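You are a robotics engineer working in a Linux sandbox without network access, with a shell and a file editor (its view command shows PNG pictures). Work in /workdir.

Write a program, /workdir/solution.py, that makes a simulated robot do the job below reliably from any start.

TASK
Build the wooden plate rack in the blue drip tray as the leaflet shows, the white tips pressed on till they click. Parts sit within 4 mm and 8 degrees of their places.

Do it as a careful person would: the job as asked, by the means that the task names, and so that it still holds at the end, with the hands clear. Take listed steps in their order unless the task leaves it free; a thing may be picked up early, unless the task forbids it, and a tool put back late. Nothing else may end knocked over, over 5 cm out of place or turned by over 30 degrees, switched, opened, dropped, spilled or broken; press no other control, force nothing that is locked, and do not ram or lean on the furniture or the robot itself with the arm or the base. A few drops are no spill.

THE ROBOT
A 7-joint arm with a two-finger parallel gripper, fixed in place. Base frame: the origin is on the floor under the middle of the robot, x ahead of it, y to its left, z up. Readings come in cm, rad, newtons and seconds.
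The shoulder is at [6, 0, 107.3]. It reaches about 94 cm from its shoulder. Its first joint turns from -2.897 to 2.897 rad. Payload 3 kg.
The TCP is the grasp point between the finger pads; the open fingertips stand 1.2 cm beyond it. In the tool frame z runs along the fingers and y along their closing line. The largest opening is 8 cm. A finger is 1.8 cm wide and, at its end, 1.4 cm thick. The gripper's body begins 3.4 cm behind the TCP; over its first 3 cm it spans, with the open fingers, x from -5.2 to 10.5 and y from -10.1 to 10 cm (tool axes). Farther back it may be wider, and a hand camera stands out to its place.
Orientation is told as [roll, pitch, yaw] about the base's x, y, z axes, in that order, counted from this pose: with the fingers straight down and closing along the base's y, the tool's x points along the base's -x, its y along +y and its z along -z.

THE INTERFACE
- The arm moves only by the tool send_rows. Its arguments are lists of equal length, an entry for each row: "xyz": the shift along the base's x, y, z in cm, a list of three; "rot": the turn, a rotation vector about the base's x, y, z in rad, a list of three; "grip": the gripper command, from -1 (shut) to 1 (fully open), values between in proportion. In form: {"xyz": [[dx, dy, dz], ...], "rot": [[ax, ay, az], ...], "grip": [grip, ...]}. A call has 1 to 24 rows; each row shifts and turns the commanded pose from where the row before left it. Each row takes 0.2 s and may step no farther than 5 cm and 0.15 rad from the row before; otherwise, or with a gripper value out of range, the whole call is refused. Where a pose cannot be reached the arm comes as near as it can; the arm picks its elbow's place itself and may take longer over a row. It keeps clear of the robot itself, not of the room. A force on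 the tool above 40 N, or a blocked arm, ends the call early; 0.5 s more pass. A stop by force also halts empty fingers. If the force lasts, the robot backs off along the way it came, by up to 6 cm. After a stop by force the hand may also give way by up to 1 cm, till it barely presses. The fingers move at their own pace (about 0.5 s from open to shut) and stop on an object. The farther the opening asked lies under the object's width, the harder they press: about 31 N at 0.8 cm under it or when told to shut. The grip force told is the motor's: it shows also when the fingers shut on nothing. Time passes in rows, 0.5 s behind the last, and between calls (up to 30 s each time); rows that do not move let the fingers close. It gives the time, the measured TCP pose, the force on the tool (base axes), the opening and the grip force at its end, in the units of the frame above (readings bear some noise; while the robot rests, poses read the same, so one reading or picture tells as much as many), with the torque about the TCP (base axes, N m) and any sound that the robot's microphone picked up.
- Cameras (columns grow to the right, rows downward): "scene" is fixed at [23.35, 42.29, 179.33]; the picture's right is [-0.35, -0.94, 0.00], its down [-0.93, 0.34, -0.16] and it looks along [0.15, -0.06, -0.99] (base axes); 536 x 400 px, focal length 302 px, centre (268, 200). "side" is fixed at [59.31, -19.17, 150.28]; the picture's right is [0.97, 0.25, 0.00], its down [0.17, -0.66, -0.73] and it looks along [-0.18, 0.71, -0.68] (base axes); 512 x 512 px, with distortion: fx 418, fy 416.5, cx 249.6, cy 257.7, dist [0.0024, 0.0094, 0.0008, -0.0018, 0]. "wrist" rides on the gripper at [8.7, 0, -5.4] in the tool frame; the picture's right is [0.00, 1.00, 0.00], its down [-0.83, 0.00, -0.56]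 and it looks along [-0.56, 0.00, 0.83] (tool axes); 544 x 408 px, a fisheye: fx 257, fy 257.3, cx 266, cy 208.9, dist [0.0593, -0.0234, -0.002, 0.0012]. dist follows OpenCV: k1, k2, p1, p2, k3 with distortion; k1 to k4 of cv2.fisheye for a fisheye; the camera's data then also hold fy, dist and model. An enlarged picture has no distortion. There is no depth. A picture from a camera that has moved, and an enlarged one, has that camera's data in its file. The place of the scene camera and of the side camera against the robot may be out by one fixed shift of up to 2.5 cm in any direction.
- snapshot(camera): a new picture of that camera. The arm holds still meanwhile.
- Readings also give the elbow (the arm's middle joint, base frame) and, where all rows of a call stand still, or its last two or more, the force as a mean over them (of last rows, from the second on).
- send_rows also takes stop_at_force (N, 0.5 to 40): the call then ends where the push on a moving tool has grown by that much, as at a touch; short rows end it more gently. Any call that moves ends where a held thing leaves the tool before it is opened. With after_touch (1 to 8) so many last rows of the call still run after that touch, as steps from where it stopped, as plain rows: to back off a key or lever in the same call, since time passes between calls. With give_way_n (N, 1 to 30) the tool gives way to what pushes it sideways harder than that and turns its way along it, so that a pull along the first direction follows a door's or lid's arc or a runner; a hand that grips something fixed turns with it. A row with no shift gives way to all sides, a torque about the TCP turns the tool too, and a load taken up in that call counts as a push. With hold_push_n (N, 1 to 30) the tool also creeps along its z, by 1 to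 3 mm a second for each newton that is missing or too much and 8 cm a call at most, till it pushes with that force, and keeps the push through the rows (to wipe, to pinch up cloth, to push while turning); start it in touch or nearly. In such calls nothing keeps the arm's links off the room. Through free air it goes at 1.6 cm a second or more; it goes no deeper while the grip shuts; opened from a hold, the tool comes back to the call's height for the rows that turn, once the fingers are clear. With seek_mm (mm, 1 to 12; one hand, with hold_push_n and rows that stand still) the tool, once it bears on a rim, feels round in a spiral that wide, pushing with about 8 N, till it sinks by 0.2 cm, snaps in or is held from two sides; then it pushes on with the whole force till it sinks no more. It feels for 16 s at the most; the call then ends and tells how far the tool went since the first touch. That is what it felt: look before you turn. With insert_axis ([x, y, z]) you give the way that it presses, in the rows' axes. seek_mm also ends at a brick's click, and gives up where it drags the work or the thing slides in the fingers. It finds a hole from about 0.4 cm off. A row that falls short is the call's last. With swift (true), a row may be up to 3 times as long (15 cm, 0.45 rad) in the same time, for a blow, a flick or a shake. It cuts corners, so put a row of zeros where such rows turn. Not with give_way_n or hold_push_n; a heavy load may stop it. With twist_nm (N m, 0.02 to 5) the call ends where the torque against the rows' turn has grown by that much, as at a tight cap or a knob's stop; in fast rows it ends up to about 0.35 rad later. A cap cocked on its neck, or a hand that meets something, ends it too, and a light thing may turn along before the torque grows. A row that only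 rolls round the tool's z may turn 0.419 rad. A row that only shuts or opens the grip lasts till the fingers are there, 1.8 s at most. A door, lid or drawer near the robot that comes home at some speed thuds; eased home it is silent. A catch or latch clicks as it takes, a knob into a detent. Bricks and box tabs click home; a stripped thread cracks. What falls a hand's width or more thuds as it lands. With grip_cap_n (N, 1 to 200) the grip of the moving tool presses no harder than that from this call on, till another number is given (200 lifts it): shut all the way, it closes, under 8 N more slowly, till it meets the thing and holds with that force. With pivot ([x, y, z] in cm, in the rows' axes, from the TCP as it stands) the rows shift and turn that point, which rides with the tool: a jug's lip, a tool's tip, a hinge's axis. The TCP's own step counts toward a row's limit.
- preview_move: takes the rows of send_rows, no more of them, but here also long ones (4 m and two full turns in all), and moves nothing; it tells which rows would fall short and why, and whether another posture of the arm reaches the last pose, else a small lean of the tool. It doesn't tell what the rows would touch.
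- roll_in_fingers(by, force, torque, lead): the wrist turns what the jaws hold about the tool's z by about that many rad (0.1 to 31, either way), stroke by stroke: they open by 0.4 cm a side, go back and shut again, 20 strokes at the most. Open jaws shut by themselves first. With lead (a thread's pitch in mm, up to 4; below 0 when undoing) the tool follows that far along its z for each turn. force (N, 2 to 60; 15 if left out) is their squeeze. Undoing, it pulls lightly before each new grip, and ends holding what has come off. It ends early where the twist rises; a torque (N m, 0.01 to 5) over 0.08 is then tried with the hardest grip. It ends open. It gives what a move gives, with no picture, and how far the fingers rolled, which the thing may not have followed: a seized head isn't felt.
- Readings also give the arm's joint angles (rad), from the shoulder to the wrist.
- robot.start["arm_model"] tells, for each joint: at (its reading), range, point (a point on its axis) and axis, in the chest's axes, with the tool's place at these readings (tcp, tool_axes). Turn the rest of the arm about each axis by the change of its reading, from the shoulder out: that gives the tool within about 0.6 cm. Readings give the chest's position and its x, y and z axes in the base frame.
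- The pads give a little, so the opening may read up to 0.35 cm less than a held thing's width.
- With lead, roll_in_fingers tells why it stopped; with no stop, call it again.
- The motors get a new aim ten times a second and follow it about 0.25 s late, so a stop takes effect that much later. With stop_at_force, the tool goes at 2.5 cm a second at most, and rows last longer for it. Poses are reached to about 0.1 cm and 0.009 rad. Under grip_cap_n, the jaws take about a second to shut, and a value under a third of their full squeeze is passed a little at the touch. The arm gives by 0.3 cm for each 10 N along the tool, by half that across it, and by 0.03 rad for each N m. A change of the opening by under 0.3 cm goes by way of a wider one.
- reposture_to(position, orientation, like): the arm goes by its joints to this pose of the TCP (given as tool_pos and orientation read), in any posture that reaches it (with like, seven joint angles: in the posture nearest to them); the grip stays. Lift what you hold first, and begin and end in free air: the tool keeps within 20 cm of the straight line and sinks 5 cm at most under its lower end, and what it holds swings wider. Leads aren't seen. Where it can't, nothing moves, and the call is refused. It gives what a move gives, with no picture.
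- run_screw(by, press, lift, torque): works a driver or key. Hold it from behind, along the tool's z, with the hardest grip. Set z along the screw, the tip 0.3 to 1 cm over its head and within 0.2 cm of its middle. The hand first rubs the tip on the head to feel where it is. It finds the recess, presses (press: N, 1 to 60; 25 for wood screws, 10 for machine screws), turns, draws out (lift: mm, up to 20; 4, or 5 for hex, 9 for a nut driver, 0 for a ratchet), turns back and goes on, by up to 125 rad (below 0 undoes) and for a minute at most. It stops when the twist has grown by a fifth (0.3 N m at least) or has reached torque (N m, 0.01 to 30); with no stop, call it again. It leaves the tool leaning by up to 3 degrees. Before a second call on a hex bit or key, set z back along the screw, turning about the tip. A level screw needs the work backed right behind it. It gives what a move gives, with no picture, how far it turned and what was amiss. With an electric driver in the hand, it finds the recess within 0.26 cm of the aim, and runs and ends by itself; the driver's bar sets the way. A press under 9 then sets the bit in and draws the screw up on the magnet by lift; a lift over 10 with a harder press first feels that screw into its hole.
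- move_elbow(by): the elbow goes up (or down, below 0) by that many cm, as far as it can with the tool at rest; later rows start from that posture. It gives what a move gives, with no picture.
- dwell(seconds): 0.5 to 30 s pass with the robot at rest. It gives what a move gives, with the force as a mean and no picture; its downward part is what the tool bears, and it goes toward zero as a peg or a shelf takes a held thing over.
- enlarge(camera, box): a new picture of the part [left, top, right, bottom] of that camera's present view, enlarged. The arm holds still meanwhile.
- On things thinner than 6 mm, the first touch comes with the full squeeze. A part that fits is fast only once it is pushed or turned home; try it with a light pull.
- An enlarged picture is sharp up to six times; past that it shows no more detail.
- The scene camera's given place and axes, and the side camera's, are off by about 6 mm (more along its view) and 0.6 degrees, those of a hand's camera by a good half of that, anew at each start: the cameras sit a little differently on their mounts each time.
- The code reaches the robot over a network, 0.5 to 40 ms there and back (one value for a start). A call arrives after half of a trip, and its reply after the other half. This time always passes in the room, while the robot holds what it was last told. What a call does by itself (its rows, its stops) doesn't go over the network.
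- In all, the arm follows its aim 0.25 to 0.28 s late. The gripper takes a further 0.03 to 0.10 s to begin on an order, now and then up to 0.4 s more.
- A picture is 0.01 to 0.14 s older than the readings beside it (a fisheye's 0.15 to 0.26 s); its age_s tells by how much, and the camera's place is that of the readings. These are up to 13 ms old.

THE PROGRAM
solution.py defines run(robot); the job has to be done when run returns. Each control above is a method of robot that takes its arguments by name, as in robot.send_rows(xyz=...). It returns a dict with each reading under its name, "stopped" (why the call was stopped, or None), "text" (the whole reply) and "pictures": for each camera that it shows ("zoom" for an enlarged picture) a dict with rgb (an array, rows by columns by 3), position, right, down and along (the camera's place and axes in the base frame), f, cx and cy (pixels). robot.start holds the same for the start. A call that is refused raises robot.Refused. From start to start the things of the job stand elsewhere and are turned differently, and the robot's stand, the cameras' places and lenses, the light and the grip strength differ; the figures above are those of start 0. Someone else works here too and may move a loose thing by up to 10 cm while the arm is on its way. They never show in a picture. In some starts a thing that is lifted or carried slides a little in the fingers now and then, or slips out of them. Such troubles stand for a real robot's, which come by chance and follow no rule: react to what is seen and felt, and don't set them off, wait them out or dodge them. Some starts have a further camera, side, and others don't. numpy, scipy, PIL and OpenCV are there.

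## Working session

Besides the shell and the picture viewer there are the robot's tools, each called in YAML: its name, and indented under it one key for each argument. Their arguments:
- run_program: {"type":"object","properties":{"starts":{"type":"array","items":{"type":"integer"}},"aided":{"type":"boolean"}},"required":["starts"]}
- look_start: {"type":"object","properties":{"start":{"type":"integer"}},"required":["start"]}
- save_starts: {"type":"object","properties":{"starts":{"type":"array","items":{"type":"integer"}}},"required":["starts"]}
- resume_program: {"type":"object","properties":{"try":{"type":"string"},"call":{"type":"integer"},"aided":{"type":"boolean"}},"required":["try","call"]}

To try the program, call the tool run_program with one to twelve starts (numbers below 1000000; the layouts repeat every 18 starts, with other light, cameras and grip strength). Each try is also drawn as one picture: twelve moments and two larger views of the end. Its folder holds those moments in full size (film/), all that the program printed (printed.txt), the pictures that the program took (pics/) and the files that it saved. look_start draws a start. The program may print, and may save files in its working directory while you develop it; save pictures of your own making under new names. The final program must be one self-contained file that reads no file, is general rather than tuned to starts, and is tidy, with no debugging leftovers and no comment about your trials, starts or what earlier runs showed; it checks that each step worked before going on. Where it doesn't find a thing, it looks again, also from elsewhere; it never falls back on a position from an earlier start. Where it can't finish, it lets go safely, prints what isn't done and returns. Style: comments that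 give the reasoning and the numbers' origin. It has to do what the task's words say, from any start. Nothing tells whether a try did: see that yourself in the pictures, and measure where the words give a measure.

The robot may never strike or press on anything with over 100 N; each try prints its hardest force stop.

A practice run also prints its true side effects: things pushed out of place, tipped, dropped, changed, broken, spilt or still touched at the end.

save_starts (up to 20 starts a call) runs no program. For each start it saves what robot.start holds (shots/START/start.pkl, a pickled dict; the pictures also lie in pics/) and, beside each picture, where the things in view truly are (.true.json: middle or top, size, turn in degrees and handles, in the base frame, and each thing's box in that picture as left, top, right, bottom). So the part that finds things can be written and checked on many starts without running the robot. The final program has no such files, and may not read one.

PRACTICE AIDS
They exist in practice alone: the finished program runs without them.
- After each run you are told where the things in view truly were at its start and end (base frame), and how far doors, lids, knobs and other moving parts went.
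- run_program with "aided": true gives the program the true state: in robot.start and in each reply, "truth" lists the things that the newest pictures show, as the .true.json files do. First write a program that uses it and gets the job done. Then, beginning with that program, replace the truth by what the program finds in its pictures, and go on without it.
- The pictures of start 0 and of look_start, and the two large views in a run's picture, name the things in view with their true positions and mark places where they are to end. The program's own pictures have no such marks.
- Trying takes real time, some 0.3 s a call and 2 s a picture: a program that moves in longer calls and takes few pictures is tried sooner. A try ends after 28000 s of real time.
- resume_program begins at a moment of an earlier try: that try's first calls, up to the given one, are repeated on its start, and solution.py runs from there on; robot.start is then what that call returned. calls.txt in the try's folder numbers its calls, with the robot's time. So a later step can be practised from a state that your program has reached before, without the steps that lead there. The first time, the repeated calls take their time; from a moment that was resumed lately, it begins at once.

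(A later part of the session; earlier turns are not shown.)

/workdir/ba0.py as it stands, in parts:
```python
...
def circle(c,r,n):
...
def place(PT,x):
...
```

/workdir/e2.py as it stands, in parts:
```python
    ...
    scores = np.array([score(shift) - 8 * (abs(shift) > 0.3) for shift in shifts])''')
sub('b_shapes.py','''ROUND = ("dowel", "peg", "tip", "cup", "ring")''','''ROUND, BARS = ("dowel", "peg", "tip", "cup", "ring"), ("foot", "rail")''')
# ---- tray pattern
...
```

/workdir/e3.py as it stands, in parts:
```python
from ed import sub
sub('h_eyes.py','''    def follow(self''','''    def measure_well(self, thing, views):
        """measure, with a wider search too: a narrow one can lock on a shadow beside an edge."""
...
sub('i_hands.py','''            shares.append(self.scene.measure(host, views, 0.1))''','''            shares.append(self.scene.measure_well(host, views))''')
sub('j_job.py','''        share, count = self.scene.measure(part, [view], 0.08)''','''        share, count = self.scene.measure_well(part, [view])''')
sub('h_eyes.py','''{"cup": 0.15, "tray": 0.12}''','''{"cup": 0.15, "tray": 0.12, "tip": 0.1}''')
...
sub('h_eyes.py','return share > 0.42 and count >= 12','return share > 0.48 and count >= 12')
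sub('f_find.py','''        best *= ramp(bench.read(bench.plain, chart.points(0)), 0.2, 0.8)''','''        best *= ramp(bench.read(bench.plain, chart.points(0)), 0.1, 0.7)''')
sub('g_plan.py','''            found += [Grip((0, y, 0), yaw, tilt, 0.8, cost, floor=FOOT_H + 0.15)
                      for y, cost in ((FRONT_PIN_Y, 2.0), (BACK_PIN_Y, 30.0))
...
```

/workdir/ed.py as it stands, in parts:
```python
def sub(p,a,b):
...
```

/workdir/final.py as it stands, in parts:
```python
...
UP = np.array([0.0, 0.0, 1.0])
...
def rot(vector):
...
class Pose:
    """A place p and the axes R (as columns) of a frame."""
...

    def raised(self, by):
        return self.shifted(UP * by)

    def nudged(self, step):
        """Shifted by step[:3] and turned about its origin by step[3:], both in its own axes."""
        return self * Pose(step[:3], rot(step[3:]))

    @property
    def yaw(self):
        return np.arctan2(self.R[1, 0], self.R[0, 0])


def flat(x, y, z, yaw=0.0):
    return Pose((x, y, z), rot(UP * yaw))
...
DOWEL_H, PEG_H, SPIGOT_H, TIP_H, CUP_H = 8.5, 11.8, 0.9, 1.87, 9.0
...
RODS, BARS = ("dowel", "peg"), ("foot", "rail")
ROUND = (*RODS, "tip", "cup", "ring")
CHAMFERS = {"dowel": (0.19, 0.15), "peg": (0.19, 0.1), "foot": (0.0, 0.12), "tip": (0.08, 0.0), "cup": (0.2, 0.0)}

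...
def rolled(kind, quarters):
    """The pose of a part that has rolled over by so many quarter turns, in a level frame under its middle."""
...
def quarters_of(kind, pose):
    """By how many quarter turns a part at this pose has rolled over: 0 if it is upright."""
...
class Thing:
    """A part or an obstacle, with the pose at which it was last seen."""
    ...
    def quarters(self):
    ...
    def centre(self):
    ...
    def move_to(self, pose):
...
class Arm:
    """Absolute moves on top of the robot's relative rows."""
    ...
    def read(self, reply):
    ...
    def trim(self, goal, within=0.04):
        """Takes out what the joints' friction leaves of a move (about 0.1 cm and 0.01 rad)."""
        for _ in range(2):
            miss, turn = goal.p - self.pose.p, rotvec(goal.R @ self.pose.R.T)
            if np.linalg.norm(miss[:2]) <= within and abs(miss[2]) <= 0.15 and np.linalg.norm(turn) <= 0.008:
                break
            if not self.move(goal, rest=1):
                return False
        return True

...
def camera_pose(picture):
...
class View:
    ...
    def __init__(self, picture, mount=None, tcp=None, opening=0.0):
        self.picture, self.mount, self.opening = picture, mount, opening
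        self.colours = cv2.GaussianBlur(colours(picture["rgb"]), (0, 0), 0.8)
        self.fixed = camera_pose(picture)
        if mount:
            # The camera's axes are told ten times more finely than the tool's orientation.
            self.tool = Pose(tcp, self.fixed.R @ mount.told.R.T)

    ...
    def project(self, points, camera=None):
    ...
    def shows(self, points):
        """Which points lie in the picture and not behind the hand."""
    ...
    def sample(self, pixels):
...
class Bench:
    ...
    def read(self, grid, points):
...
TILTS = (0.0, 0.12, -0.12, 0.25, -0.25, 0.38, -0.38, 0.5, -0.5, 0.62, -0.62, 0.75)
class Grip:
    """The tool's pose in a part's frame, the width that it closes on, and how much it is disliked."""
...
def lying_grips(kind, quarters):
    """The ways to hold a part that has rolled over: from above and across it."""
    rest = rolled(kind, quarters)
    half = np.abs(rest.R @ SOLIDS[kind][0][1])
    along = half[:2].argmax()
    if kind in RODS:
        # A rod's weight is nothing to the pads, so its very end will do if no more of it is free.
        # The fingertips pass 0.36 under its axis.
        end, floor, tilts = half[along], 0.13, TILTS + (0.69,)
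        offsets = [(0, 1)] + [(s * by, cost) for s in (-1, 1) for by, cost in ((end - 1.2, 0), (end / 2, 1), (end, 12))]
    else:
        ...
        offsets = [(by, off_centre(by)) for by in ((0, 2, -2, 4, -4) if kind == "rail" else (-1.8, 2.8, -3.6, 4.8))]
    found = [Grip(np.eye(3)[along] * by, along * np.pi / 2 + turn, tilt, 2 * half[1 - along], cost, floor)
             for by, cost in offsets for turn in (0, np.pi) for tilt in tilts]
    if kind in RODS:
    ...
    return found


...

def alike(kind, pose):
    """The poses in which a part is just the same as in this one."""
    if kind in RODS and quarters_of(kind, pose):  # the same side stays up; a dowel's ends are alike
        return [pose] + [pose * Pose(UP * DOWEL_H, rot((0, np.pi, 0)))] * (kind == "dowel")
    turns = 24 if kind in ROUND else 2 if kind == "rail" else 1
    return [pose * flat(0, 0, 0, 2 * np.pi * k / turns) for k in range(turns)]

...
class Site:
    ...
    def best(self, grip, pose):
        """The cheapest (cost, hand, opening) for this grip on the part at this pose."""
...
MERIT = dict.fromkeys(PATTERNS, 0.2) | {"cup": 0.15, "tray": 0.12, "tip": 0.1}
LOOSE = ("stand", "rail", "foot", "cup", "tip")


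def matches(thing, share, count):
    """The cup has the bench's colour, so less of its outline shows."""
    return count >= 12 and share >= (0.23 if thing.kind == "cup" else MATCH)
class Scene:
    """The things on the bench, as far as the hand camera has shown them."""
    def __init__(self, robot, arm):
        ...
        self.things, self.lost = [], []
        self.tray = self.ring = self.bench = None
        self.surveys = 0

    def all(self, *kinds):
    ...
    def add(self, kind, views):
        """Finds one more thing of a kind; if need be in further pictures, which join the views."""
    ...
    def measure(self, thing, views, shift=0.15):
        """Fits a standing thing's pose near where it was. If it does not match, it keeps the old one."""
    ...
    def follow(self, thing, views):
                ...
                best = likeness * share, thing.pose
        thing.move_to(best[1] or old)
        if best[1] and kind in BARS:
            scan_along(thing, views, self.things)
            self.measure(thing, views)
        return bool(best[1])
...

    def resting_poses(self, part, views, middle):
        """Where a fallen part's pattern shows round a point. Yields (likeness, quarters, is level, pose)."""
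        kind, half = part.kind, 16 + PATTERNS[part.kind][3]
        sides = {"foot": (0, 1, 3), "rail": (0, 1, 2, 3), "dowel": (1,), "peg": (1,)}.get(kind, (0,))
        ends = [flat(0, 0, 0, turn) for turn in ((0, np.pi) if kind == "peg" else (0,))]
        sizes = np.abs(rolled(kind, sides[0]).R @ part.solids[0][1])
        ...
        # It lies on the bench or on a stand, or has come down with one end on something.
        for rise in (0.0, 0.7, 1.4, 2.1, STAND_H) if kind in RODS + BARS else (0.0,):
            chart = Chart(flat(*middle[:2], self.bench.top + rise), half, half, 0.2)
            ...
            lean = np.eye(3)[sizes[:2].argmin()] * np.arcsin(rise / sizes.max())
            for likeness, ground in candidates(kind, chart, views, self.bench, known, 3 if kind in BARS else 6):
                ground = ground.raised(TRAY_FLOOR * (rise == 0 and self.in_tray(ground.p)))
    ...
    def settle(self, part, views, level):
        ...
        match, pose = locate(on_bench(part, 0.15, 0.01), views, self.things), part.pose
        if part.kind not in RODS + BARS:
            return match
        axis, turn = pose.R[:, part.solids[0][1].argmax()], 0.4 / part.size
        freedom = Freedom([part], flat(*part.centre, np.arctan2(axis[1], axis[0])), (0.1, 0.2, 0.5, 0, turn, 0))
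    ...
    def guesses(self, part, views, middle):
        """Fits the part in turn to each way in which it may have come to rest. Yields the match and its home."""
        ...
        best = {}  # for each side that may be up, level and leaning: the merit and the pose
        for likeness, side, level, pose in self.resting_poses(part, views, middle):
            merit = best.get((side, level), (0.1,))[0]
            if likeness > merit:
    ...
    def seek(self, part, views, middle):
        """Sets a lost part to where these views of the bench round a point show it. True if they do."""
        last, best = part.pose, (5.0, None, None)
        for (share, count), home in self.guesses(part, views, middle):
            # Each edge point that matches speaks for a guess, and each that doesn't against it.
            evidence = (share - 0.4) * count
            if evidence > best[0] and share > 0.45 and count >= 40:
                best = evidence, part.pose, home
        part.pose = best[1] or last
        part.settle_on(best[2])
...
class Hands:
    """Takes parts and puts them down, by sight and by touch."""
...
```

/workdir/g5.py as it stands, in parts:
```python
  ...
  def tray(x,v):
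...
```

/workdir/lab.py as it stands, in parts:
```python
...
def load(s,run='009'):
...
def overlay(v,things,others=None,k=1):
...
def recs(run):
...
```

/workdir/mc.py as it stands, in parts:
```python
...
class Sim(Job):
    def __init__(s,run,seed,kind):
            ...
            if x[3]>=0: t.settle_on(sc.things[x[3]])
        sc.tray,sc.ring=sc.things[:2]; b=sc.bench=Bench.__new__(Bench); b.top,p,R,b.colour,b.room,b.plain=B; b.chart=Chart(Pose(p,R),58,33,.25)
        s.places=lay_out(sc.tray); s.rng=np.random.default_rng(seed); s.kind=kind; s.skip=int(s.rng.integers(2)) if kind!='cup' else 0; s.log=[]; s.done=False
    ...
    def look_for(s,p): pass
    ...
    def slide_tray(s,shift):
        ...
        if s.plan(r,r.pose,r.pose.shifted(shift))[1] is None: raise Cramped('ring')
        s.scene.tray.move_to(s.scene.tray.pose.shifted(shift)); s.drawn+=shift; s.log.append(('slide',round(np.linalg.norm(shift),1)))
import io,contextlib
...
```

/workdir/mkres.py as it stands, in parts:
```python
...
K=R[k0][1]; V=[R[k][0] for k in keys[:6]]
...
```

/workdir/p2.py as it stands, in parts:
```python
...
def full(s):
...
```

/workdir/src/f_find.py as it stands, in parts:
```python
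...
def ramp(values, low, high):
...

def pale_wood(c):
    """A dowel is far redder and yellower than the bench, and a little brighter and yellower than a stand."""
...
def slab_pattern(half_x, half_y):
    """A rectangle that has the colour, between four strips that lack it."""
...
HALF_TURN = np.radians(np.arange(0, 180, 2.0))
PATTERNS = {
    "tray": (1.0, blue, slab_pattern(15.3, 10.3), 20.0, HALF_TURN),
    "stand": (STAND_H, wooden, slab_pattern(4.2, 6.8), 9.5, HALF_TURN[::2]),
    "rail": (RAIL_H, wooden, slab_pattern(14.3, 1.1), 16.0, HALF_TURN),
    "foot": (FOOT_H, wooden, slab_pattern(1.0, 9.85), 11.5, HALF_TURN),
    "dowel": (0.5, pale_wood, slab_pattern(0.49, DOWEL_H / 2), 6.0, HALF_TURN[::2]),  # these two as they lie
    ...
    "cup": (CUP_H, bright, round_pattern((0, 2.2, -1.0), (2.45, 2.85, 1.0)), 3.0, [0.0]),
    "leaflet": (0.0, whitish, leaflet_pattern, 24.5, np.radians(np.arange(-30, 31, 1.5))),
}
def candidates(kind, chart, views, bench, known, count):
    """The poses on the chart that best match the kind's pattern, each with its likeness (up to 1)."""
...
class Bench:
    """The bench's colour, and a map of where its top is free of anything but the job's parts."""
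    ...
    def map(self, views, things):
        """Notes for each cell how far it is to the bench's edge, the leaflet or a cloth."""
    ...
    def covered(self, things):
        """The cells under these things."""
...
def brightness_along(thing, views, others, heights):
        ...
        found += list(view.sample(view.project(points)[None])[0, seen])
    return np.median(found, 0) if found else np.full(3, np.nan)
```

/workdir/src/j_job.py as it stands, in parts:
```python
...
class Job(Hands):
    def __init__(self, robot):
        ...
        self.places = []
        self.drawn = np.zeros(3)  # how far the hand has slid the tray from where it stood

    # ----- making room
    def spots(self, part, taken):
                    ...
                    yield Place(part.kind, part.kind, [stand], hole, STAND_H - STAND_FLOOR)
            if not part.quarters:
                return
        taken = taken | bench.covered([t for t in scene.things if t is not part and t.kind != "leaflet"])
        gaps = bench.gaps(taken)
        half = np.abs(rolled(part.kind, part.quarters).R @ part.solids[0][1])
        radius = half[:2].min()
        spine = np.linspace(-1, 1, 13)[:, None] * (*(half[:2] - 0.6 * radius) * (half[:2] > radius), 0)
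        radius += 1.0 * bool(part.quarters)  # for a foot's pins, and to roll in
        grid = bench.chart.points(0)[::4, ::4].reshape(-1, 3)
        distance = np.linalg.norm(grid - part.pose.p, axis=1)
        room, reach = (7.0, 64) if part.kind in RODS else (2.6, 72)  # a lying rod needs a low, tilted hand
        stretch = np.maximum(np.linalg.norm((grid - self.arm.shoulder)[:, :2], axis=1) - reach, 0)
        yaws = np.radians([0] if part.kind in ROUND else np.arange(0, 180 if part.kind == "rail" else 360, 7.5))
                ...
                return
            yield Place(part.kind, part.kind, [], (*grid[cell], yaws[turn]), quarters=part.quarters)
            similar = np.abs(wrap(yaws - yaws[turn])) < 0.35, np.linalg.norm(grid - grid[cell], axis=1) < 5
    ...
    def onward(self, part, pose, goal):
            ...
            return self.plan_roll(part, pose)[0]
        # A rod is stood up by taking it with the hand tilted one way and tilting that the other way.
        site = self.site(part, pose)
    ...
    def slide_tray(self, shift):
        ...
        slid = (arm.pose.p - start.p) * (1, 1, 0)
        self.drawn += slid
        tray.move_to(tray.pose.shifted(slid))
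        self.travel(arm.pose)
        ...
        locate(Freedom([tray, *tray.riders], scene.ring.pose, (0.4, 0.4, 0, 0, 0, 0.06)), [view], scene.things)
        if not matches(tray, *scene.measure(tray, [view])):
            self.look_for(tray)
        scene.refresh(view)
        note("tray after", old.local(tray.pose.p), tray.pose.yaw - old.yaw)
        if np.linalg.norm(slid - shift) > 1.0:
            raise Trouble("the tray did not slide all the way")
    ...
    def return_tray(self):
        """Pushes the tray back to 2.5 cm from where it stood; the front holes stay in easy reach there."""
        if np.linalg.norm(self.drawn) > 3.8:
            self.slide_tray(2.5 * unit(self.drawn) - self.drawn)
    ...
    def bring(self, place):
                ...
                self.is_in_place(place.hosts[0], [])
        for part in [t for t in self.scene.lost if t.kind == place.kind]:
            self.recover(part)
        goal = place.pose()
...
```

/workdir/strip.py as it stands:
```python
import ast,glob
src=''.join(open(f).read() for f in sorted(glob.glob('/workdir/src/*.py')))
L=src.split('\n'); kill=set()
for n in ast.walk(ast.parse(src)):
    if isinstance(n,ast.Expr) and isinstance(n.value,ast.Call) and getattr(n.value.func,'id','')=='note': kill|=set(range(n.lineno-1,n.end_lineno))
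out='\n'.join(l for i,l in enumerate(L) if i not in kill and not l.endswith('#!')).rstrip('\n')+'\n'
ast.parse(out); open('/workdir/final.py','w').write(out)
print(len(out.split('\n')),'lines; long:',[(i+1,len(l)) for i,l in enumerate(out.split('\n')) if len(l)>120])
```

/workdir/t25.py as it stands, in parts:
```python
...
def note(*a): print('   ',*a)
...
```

View /workdir/m.png

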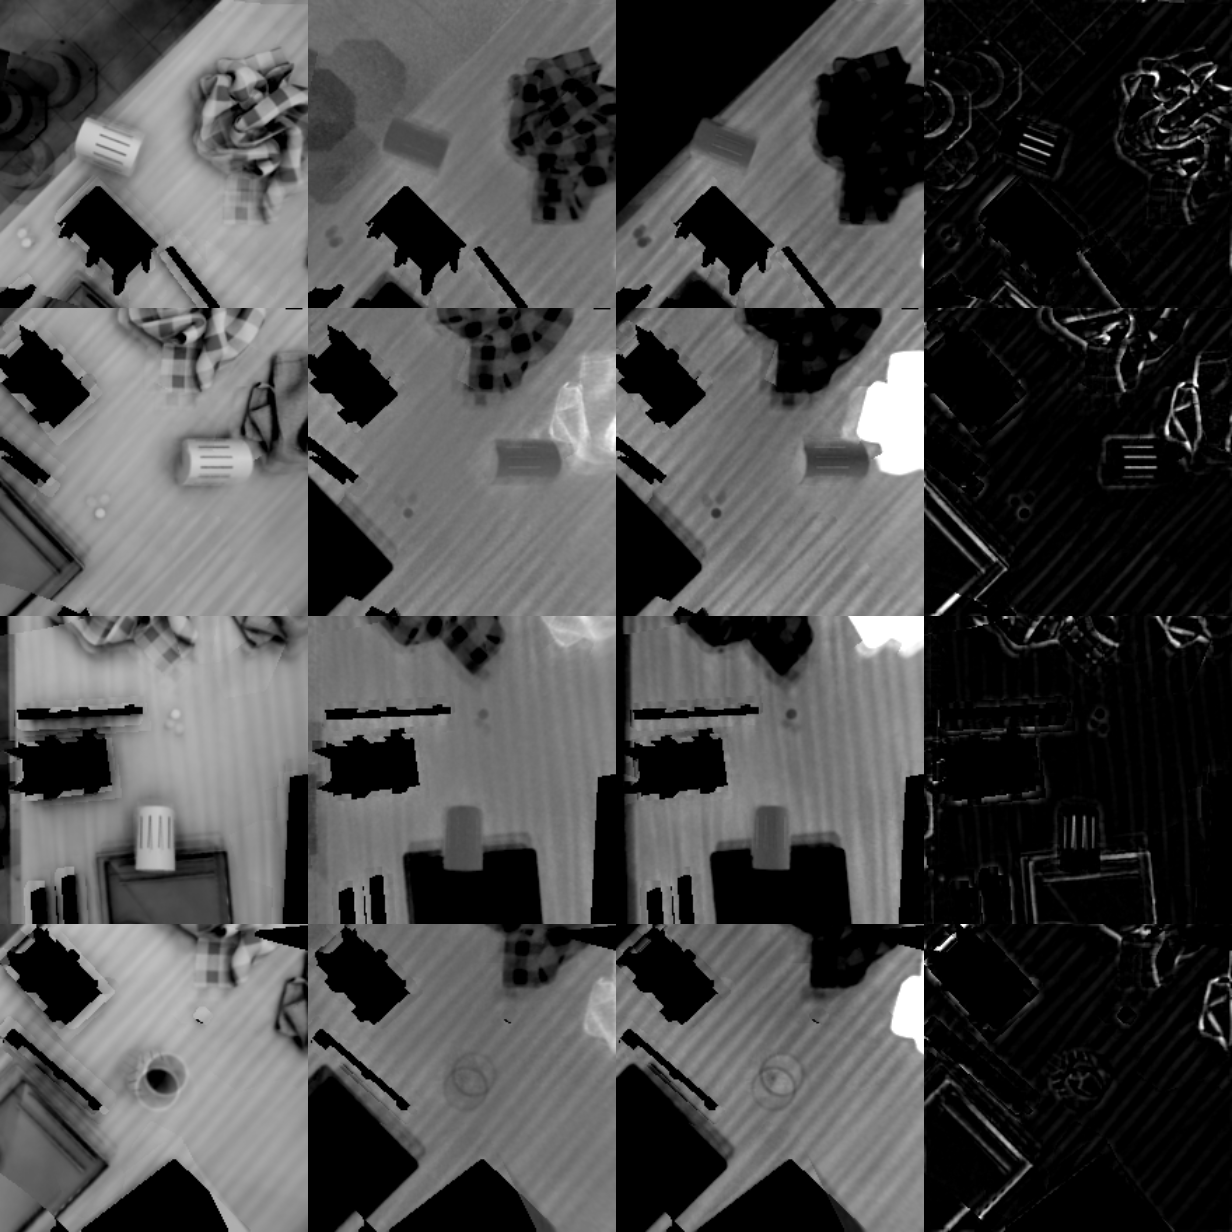

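```bash
cd /workdir && cat > e_.py <<'EOF'
from ed import sub
sub('b_shapes.py','''ROUND = (*RODS, "tip", "cup", "ring")
''','''ROLLERS = (*RODS, "cup")  # these come to lie when they fall
ROUND = (*ROLLERS, "tip", "ring")
''')
sub('f_find.py','''def pale_wood(c):''','''def creamy(c):
    """The cup's wall, lit from above, is 0.09 less red and yellow together than the bench."""
    tint = c[..., 1] + c[..., 2]
    return ramp(tint, -0.03, -0.07) * ramp(tint, -0.22, -0.16) * ramp(c[..., 0], -0.45, -0.25)


def pale_wood(c):''')
sub('f_find.py','''    "leaflet": (0.0, whitish''','''    "lying cup": (3.5, creamy, slab_pattern(2.8, CUP_H / 2), 7.4, HALF_TURN[::2]),
    "leaflet": (0.0, whitish''')
sub('f_find.py','''    return np.median(found, 0) if found else np.full(3, np.nan)
''','''    return np.median(found, 0) if found else np.full(3, np.nan)


def slot_contrast(cup, views):
    """How much darker than its wall the darkest line is, on the upper side of a lying cup near its bottom.

    The drain slots run from 1.3 to 5.9 over the bottom, so they don't reach the same band at the other end.
    """
    turn, z = np.meshgrid(np.arctan2(*cup.pose.R[2, 1::-1]) + np.linspace(-0.6, 0.6, 25), np.linspace(1.6, 2.6, 5))
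    points = cup.pose(np.stack([2.8 * np.cos(turn), 2.8 * np.sin(turn), z], -1))
    bands = [view.sample(view.project(points))[..., 0].mean(0) for view in views if view.shows(points[2]).all()]
    return np.median([np.median(band) - band.min() for band in bands] or [0.0])
''')
sub('g_plan.py','''    if kind in RODS:
        # A rod's weight is nothing to the pads, so its very end will do if no more of it is free.
        # The fingertips pass 0.36 under its axis.
        end, floor, tilts = half[along], 0.13, TILTS + (0.69,)
''','''    if kind in ROLLERS:
        # Their weight is nothing to the pads, so the very end will do if no more is free.
        # The fingertips pass 0.36 under a rod's axis; the cup is met at its axis, and leaves room to tilt more.
        end = half[along]
        floor, tilts = (0.13, TILTS + (0.69,)) if kind in RODS else (None, TILTS + (0.69, 0.87))
''')
sub('g_plan.py','''    found = [Grip(np.eye(3)[along] * by, along * np.pi / 2 + turn, tilt, 2 * half[1 - along], cost, floor)
''','''    axis, width = np.eye(3)[along], 2 * half[1 - along]
    found = [Grip(axis * by + UP * half[2], along * np.pi / 2 + turn, tilt, width, cost, floor)
''')
sub('g_plan.py','''def alike(kind, pose):
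    """The poses in which a part is just the same as in this one."""
    if kind in RODS and quarters_of(kind, pose):  # the same side stays up; a dowel's ends are alike
        return [pose] + [pose * Pose(UP * DOWEL_H, rot((0, np.pi, 0)))] * (kind == "dowel")
''','''def end_for_end(pose, length):
    return pose * Pose(UP * length, rot((0, np.pi, 0)))


def alike(kind, pose):
    """The poses in which a part is just the same as in this one."""
    if kind in ROLLERS and quarters_of(kind, pose):  # the same side stays up; a dowel's ends are alike
        return [pose] + [end_for_end(pose, DOWEL_H)] * (kind == "dowel")
''')
sub('h_eyes.py','''LOOSE = ("stand", "rail", "foot", "cup", "tip")
''','''LOOSE = ("stand", "rail", "foot", "cup", "tip")
# For a fallen part: each pattern that it may show, with the quarter turns that it may then have made.
RESTS = {"foot": {"foot": (0, 1, 3)}, "rail": {"rail": (0, 1, 2, 3)}, "dowel": {"dowel": (1,)}, "peg": {"peg": (1,)},
         "tip": {"tip": (0,)}, "cup": {"cup": (0,), "lying cup": (1,)}}
''')
sub('h_eyes.py','''        self.tray = self.ring = self.bench = None
''','''        self.tray = self.ring = self.bench = None
        self.tray_home = None  # where the tray would stand if the hand had not moved it
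''')
sub('h_eyes.py','''        for _ in range(2):
            self.add("tip", views)
''','''        self.tray_home = tray.pose.p
        for _ in range(2):
            self.add("tip", views)
''')
sub('h_eyes.py','''        thing.move_to(best[1] or old)
''','''        thing.move_to(best[1] or old)
        if thing is self.tray:
            self.tray_home = self.tray_home + thing.pose.p - old.p
''')
sub('h_eyes.py','''    def resting_poses(self, part, views, middle):
        """Where a fallen part's pattern shows round a point. Yields (likeness, quarters, is level, pose)."""
        kind, half = part.kind, 16 + PATTERNS[part.kind][3]
        sides = {"foot": (0, 1, 3), "rail": (0, 1, 2, 3), "dowel": (1,), "peg": (1,)}.get(kind, (0,))
''','''    def resting_poses(self, part, pattern, views, middle):
        """Where a fallen part's pattern shows round a point. Yields (likeness, quarters, is level, pose)."""
        kind, half, sides = part.kind, 16 + PATTERNS[pattern][3], RESTS[part.kind][pattern]
''')
sub('h_eyes.py','''STAND_H) if kind in RODS + BARS else (0.0,):''','''STAND_H) if any(sides) else (0.0,):''')
sub('h_eyes.py','''candidates(kind, chart, views, self.bench, known, 3 if kind in BARS else 6):''','''candidates(pattern, chart, views, self.bench, known, 3 if kind in BARS else 6):''')
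sub('h_eyes.py','''        if part.kind not in RODS + BARS:
            return match
''','''        if not (part.kind in BARS or part.quarters):
            return match
''')
sub('h_eyes.py','''        for likeness, side, level, pose in self.resting_poses(part, views, middle):
''','''        rests = [self.resting_poses(part, pattern, views, middle) for pattern in RESTS[part.kind]]
        for likeness, side, level, pose in itertools.chain(*rests):
''')
sub('h_eyes.py','''        last, best = part.pose, (5.0, None, None)
        for (share, count), home in self.guesses(part, views, middle):
            note("guess", share, count, part.quarters, part.centre, part.pose.R[2])
            # Each edge point that matches speaks for a guess, and each that doesn't against it.
            evidence = (share - 0.4) * count
            if evidence > best[0] and share > 0.45 and count >= 40:
''','''        last, best, even = part.pose, (5.0, None, None), 0.22 if part.kind == "cup" else 0.4
        for (share, count), home in self.guesses(part, views, middle):
            note("guess", share, count, part.quarters, part.centre, part.pose.R[2])
            if part.kind == "cup" and part.quarters:  # only its slots tell its ends apart
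                ends = [Thing("cup", pose) for pose in (part.pose, end_for_end(part.pose, CUP_H))]
                contrasts = [slot_contrast(end, views) for end in ends]
                note("slots", contrasts)
                part.pose = ends[np.argmax(contrasts)].pose
                share *= abs(contrasts[0] - contrasts[1]) > 0.08
            # Each edge point that matches speaks for a guess, and each that doesn't against it.
            evidence = (share - even) * count
            if evidence > best[0] and share > even + 0.05 and count >= 40:
''')
sub('j_job.py','''        self.drawn = np.zeros(3)  # how far the hand has slid the tray from where it stood
''','''
    @property
    def drawn(self):
        """How far the hand has moved the tray from where it stood."""
        return (self.scene.tray.pose.p - self.scene.tray_home) * (1, 1, 0)
''')
sub('j_job.py','''            if not part.quarters:
                return
        taken = taken | bench.covered([t for t in scene.things if t is not part and t.kind != "leaflet"])
        gaps = bench.gaps(taken)
        half = np.abs(rolled(part.kind, part.quarters).R @ part.solids[0][1])
''','''        elif part.kind == "cup" or not part.quarters:
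            yield from self.bench_spots(part, 0, taken)
        if part.quarters:
            yield from self.bench_spots(part, part.quarters, taken)

    def bench_spots(self, part, quarters, taken):
        """The spots on the bench for a part that is to lie turned by these quarters."""
        scene, bench = self.scene, self.scene.bench
        gaps = bench.gaps(taken | bench.covered([t for t in scene.things if t is not part and t.kind != "leaflet"]))
        half = np.abs(rolled(part.kind, quarters).R @ part.solids[0][1])
''')
sub('j_job.py','''        radius += 1.0 * bool(part.quarters)  # for''','''        radius += 1.0 * bool(quarters)  # for''')
sub('j_job.py','''        room, reach = (7.0, 64) if part.kind in RODS else (2.6, 72)  # a lying rod needs a low, tilted hand
''','''        # Standing a part up takes a low, tilted hand.
        room, reach = (7.0, 64) if part.kind in ROLLERS and part.quarters else (2.6, 72)
''')
sub('j_job.py','''(*grid[cell], yaws[turn]), quarters=part.quarters)''','''(*grid[cell], yaws[turn]), quarters=quarters)''')
sub('j_job.py','''        # A rod is stood up by''','''        # A rod or the cup is stood up by''')
sub('j_job.py','''        self.drawn += slid
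''','')
sub('j_job.py','''        if not matches(tray, *scene.measure(tray, [view])):
            self.look_for(tray)
''','''        if not matches(tray, *scene.measure(tray, [view])):
            home = scene.tray_home  # it stays, since nobody else has moved the tray
            self.look_for(tray)
            scene.tray_home = home
''')
sub('j_job.py','''        if np.linalg.norm(self.drawn) > 3.8:''','''        if np.linalg.norm(self.drawn) > 3.6:''')
sub('j_job.py','''        for part in [t for t in self.scene.lost if t.kind == place.kind]:
''','''        for part in list(self.scene.lost):  # also one that is not needed yet: it may lie in the way
''')
EOF
python3 e_.py && python3 strip.py && python3 names.py final.py
sed -i 's/; s.drawn+=shift//; s/^        sc.tray,sc.ring=sc.things\[:2\]; b=/        sc.tray,sc.ring=sc.things[:2]; sc.tray_home=sc.tray.pose.p; b=/' mc.py
sed -i 's/job.drawn=(sc.tray.pose.p-S\[.tray0.\])\*(1,1,0);/sc.tray_home=S["tray0"];/' mkres.py
cat > t28.py <<'EOF'
from lab import *
import lab
def nt(*a): print('  ',*[np.round(x,2) if isinstance(x,(float,np.ndarray,list,np.floating)) else x for x in a])
lab.note=nt
ims=[]
for s in (1,3,7,8):
    run=f'028_start{s}'; R=recs(run); keys=sorted(R)
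    k0=[k for k in keys if len([t for t in R[k][1] if t.kind=='tip'])==2][0]; K=R[k0][1]; V=[R[k][0] for k in keys[:6]]
    for v in V: v.mount=R[k0][0].mount
    b=Bench(K[0],V); b.map(V,K)
    for kind,p,a,e in pickle.load(open(f'runs/{run}/out.pkl','rb')):
        ks=[k for k in R if a<k<=e]; V=[R[k][0] for k in ks]; K=R[ks[-1]][1]
        sc=Scene.__new__(Scene); sc.things=K; sc.tray=K[0]; sc.bench=b
        part=Thing(kind,flat(*p[:2],74)); t0=time.time(); lab.note=nt if kind=='cup' else lambda *a:0
        ok=sc.seek(part,V,p); print(s,kind,ok,part.quarters,part.centre,round(time.time()-t0))
        if kind=='cup':
            for v in V[:2]:
                u=v.project(part.centre[None])[0]; im=overlay(v,[part],K,2)
                cv2.circle(im,tuple(int(x) for x in 2*v.project(part.pose.p[None])[0]),4,(255,0,0),-1)
                ims.append(cv2.getRectSubPix(im,(280,280),(float(2*u[0]),float(2*u[1]))))
cv2.imwrite('m.png',np.vstack([np.hstack(ims[i:i+4]) for i in range(0,len(ims),4)]))
EOF
OMP_NUM_THREADS=1 python3 t28.py
```

```text
2350 lines; long: []
undefined set()
unused set() set()
1 tip False 0 [ 8.196 69.452 74.725] 0
1 tip False 0 [39.613 30.548 74.725] 0
     start 1 True 0.47 [53.2  15.94 76.81]
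   guess 0.5 502.0 1 [53.2  15.94 76.81] [0. 1. 0.]
   slots [0.11 0.37]
     start 1 False 0.33 [53.41 15.8  77.48]
1 cup True 1 [53.204 15.944 76.815] 7
3 tip False 0 [19.412 50.495 74.725] 0
3 tip False 0 [73.635 34.515 74.725] 0
     start 1 True 0.46 [91.13 27.32 76.77]
   guess 0.48 270.0 1 [91.12 27.33 76.77] [0. 1. 0.]
   slots [0.33 0.09]
     start 1 False 0.4 [90.67 27.11 77.44]
   guess 0.34 264.0 1 [90.66 27.11 77.44] [0.   0.99 0.16]
   slots [0.16 0.1 ]
3 cup True 1 [91.117 27.326 76.774] 7
7 tip False 0 [ 72.145 -25.181  74.725] 0
     start 1 True 0.33 [68.51 -6.88 76.78]
   guess 0.33 502.0 1 [68.51 -6.88 76.78] [-0.  1.  0.]
   slots [0.06 0.35]
     start 1 False 0.36 [68.43 -7.08 77.44]
   guess 0.45 406.0 1 [68.41 -6.86 77.68] [ 0.    0.96 -0.26]
   slots [0.05 0.37]
7 cup True 1 [68.413 -6.857 77.681] 7
8 tip False 0 [23.569 56.088 74.725] 0
     start 0 True 0.36 [75.84 44.48 78.48]
   guess 0.43 657.0 0 [75.84 44.48 78.48] [0. 0. 1.]
8 cup True 0 [75.845 44.48  78.484] 5
```

View /workdir/m.png

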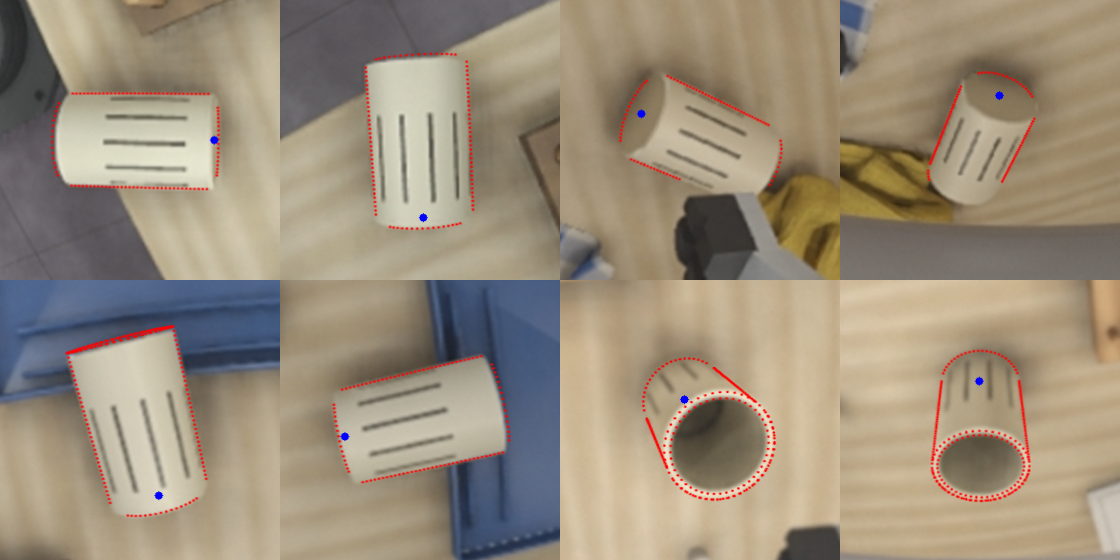

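```bash
cd /workdir && sed -e 's/lab.note=nt if kind==.cup. else lambda \*a:0/lab.note=nt/' -e "s/^        ks=/        if kind=='cup': continue\n        ks=/" -e '/^cv2.imwrite/d' t28.py > t29.py && OMP_NUM_THREADS=1 python3 t29.py; grep -h "find tip\|confirm tip" runs/026_start11[0-3]/notes.txt | cut -c1-70
```

```text
   guess 0.0 0.0 0 [58.49 31.3  86.24] [0. 0. 1.]
   guess 0.21 92.0 0 [21.98 76.08 86.24] [0. 0. 1.]
     start 0 True 0.33 [ 8.12 71.03 74.74]
   guess 0.34 204.0 0 [ 8.12 71.01 74.74] [0. 0. 1.]
1 tip False 0 [ 8.196 69.452 74.725] 0
   guess 0.18 67.0 0 [58.49 31.3  86.24] [0. 0. 1.]
   guess 0.0 0.0 0 [21.98 76.08 86.24] [0. 0. 1.]
     start 0 True 0.31 [39.48 30.73 74.74]
   guess 0.34 204.0 0 [39.47 30.72 74.74] [0. 0. 1.]
1 tip False 0 [39.613 30.548 74.725] 0
   guess 0.29 67.0 0 [32.88 63.65 86.2 ] [0. 0. 1.]
   guess 0.0 0.0 0 [70.27 16.95 86.2 ] [0. 0. 1.]
     start 0 True 0.35 [19.54 50.54 74.7 ]
   guess 0.36 204.0 0 [19.54 50.54 74.7 ] [0. 0. 1.]
3 tip False 0 [19.412 50.495 74.725] 0
   guess 0.0 0.0 0 [32.88 63.65 86.2 ] [0. 0. 1.]
   guess 0.25 134.0 0 [70.27 16.95 86.2 ] [0. 0. 1.]
     start 0 True 0.35 [73.71 34.69 74.7 ]
   guess 0.37 203.0 0 [73.71 34.69 74.7 ] [0. 0. 1.]
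3 tip False 0 [73.635 34.515 74.725] 0
   guess 0.23 195.0 0 [ 59.33 -20.69  86.2 ] [0. 0. 1.]
   guess 0.0 0.0 0 [66.08 37.14 86.2 ] [0. 0. 1.]
     start 0 True 0.31 [ 72.02 -25.11  74.7 ]
   guess 0.3 204.0 0 [ 72.03 -25.05  74.7 ] [0. 0. 1.]
7 tip False 0 [ 72.145 -25.181  74.725] 1
   guess 0.0 0.0 0 [66.51 31.8  86.21] [0. 0. 1.]
   guess 0.27 113.0 0 [31.31 76.14 86.21] [0. 0. 1.]
     start 0 True 0.28 [23.46 56.28 74.71]
   guess 0.33 204.0 0 [23.47 56.28 74.71] [0. 0. 1.]
8 tip False 0 [23.569 56.088 74.725] 0
 20 find tip 0.46
 22 confirm tip [49.68 22.72 73.98] 0.75 68.00
 22 find tip 0.45
 24 confirm tip [20.32 64.42 73.98] 0.73 68.00
 20 find tip 0.59
 22 confirm tip [73.60 34.49 73.98] 0.77 67.00
 22 find tip 0.49
 24 confirm tip [19.38 50.47 73.98] 0.76 68.00
 20 find tip 0.42
 22 confirm tip [37.56 58.53 74.02] 0.77 68.00
 22 find tip 0.40
 24 confirm tip [60.14 25.49 74.02] 0.74 68.00
 20 find tip 0.49
 22 confirm tip [66.86 39.34 74.01] 0.80 68.00
 22 find tip 0.48
 24 confirm tip [15.73 56.35 74.01] 0.75 68.00
```

```bash
cd /workdir && cat > e_.py <<'EOF'
from ed import sub
sub('h_eyes.py','''        last, best, even = part.pose, (5.0, None, None), 0.22 if part.kind == "cup" else 0.4
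''','''        last, best = part.pose, (5.0, None, None)
        # The cup's outline is faint, and a tip is only 12 px wide unless the picture is enlarged.
        even = 0.22 if part.kind == "cup" or part.kind == "tip" and not views[0].is_enlarged else 0.4
''')
sub('d_view.py','''        self.fixed = camera_pose(picture)
''','''        self.fixed, self.is_enlarged = camera_pose(picture), picture.get("model") != "fisheye"
''')
EOF
python3 e_.py; cat > drop3.py <<'EOF'

# practice harness: the cup slips out at its first lift; then it is brought into the ring
_pick=Hands.pick; _send=Arm.send; _st={'arm':False}
def pick(self,part,goal):
    _pick(self,part,goal)
    if not hasattr(part,'drops') and part.kind in DROPS: part.drops=1; _st['arm']=True
def send(self,rows,**o):
    if _st['arm'] and self.held and len(rows)>=4:
        _st['arm']=False; k=4; z=np.zeros(3); rows=[(UP*3.2,z)]*(k+2)+[(z,z)]*2
        g=[-1.0]*k+[(self.width+.7)/4-1]*2+[-1.0]*2
        self.read(self.robot.send_rows(xyz=[[float(v) for v in r[0]] for r in rows],rot=[[float(v) for v in r[1]] for r in rows],grip=g))
        note('DROP',self.held.kind,k,self.width); return _send(self,[(np.zeros(3),np.zeros(3))])
    return _send(self,rows,**o)
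Hands.pick=pick; Arm.send=send
DROPS=('cup',)
_lay=lay_out
def lay_out(tray): return _lay(tray)[-1:]
EOF
cat src/*.py dbg.py drop3.py > solution.py; python3 strip.py; python3 names.py final.py
```

```text
2352 lines; long: []
undefined set()
unused set() set()
```

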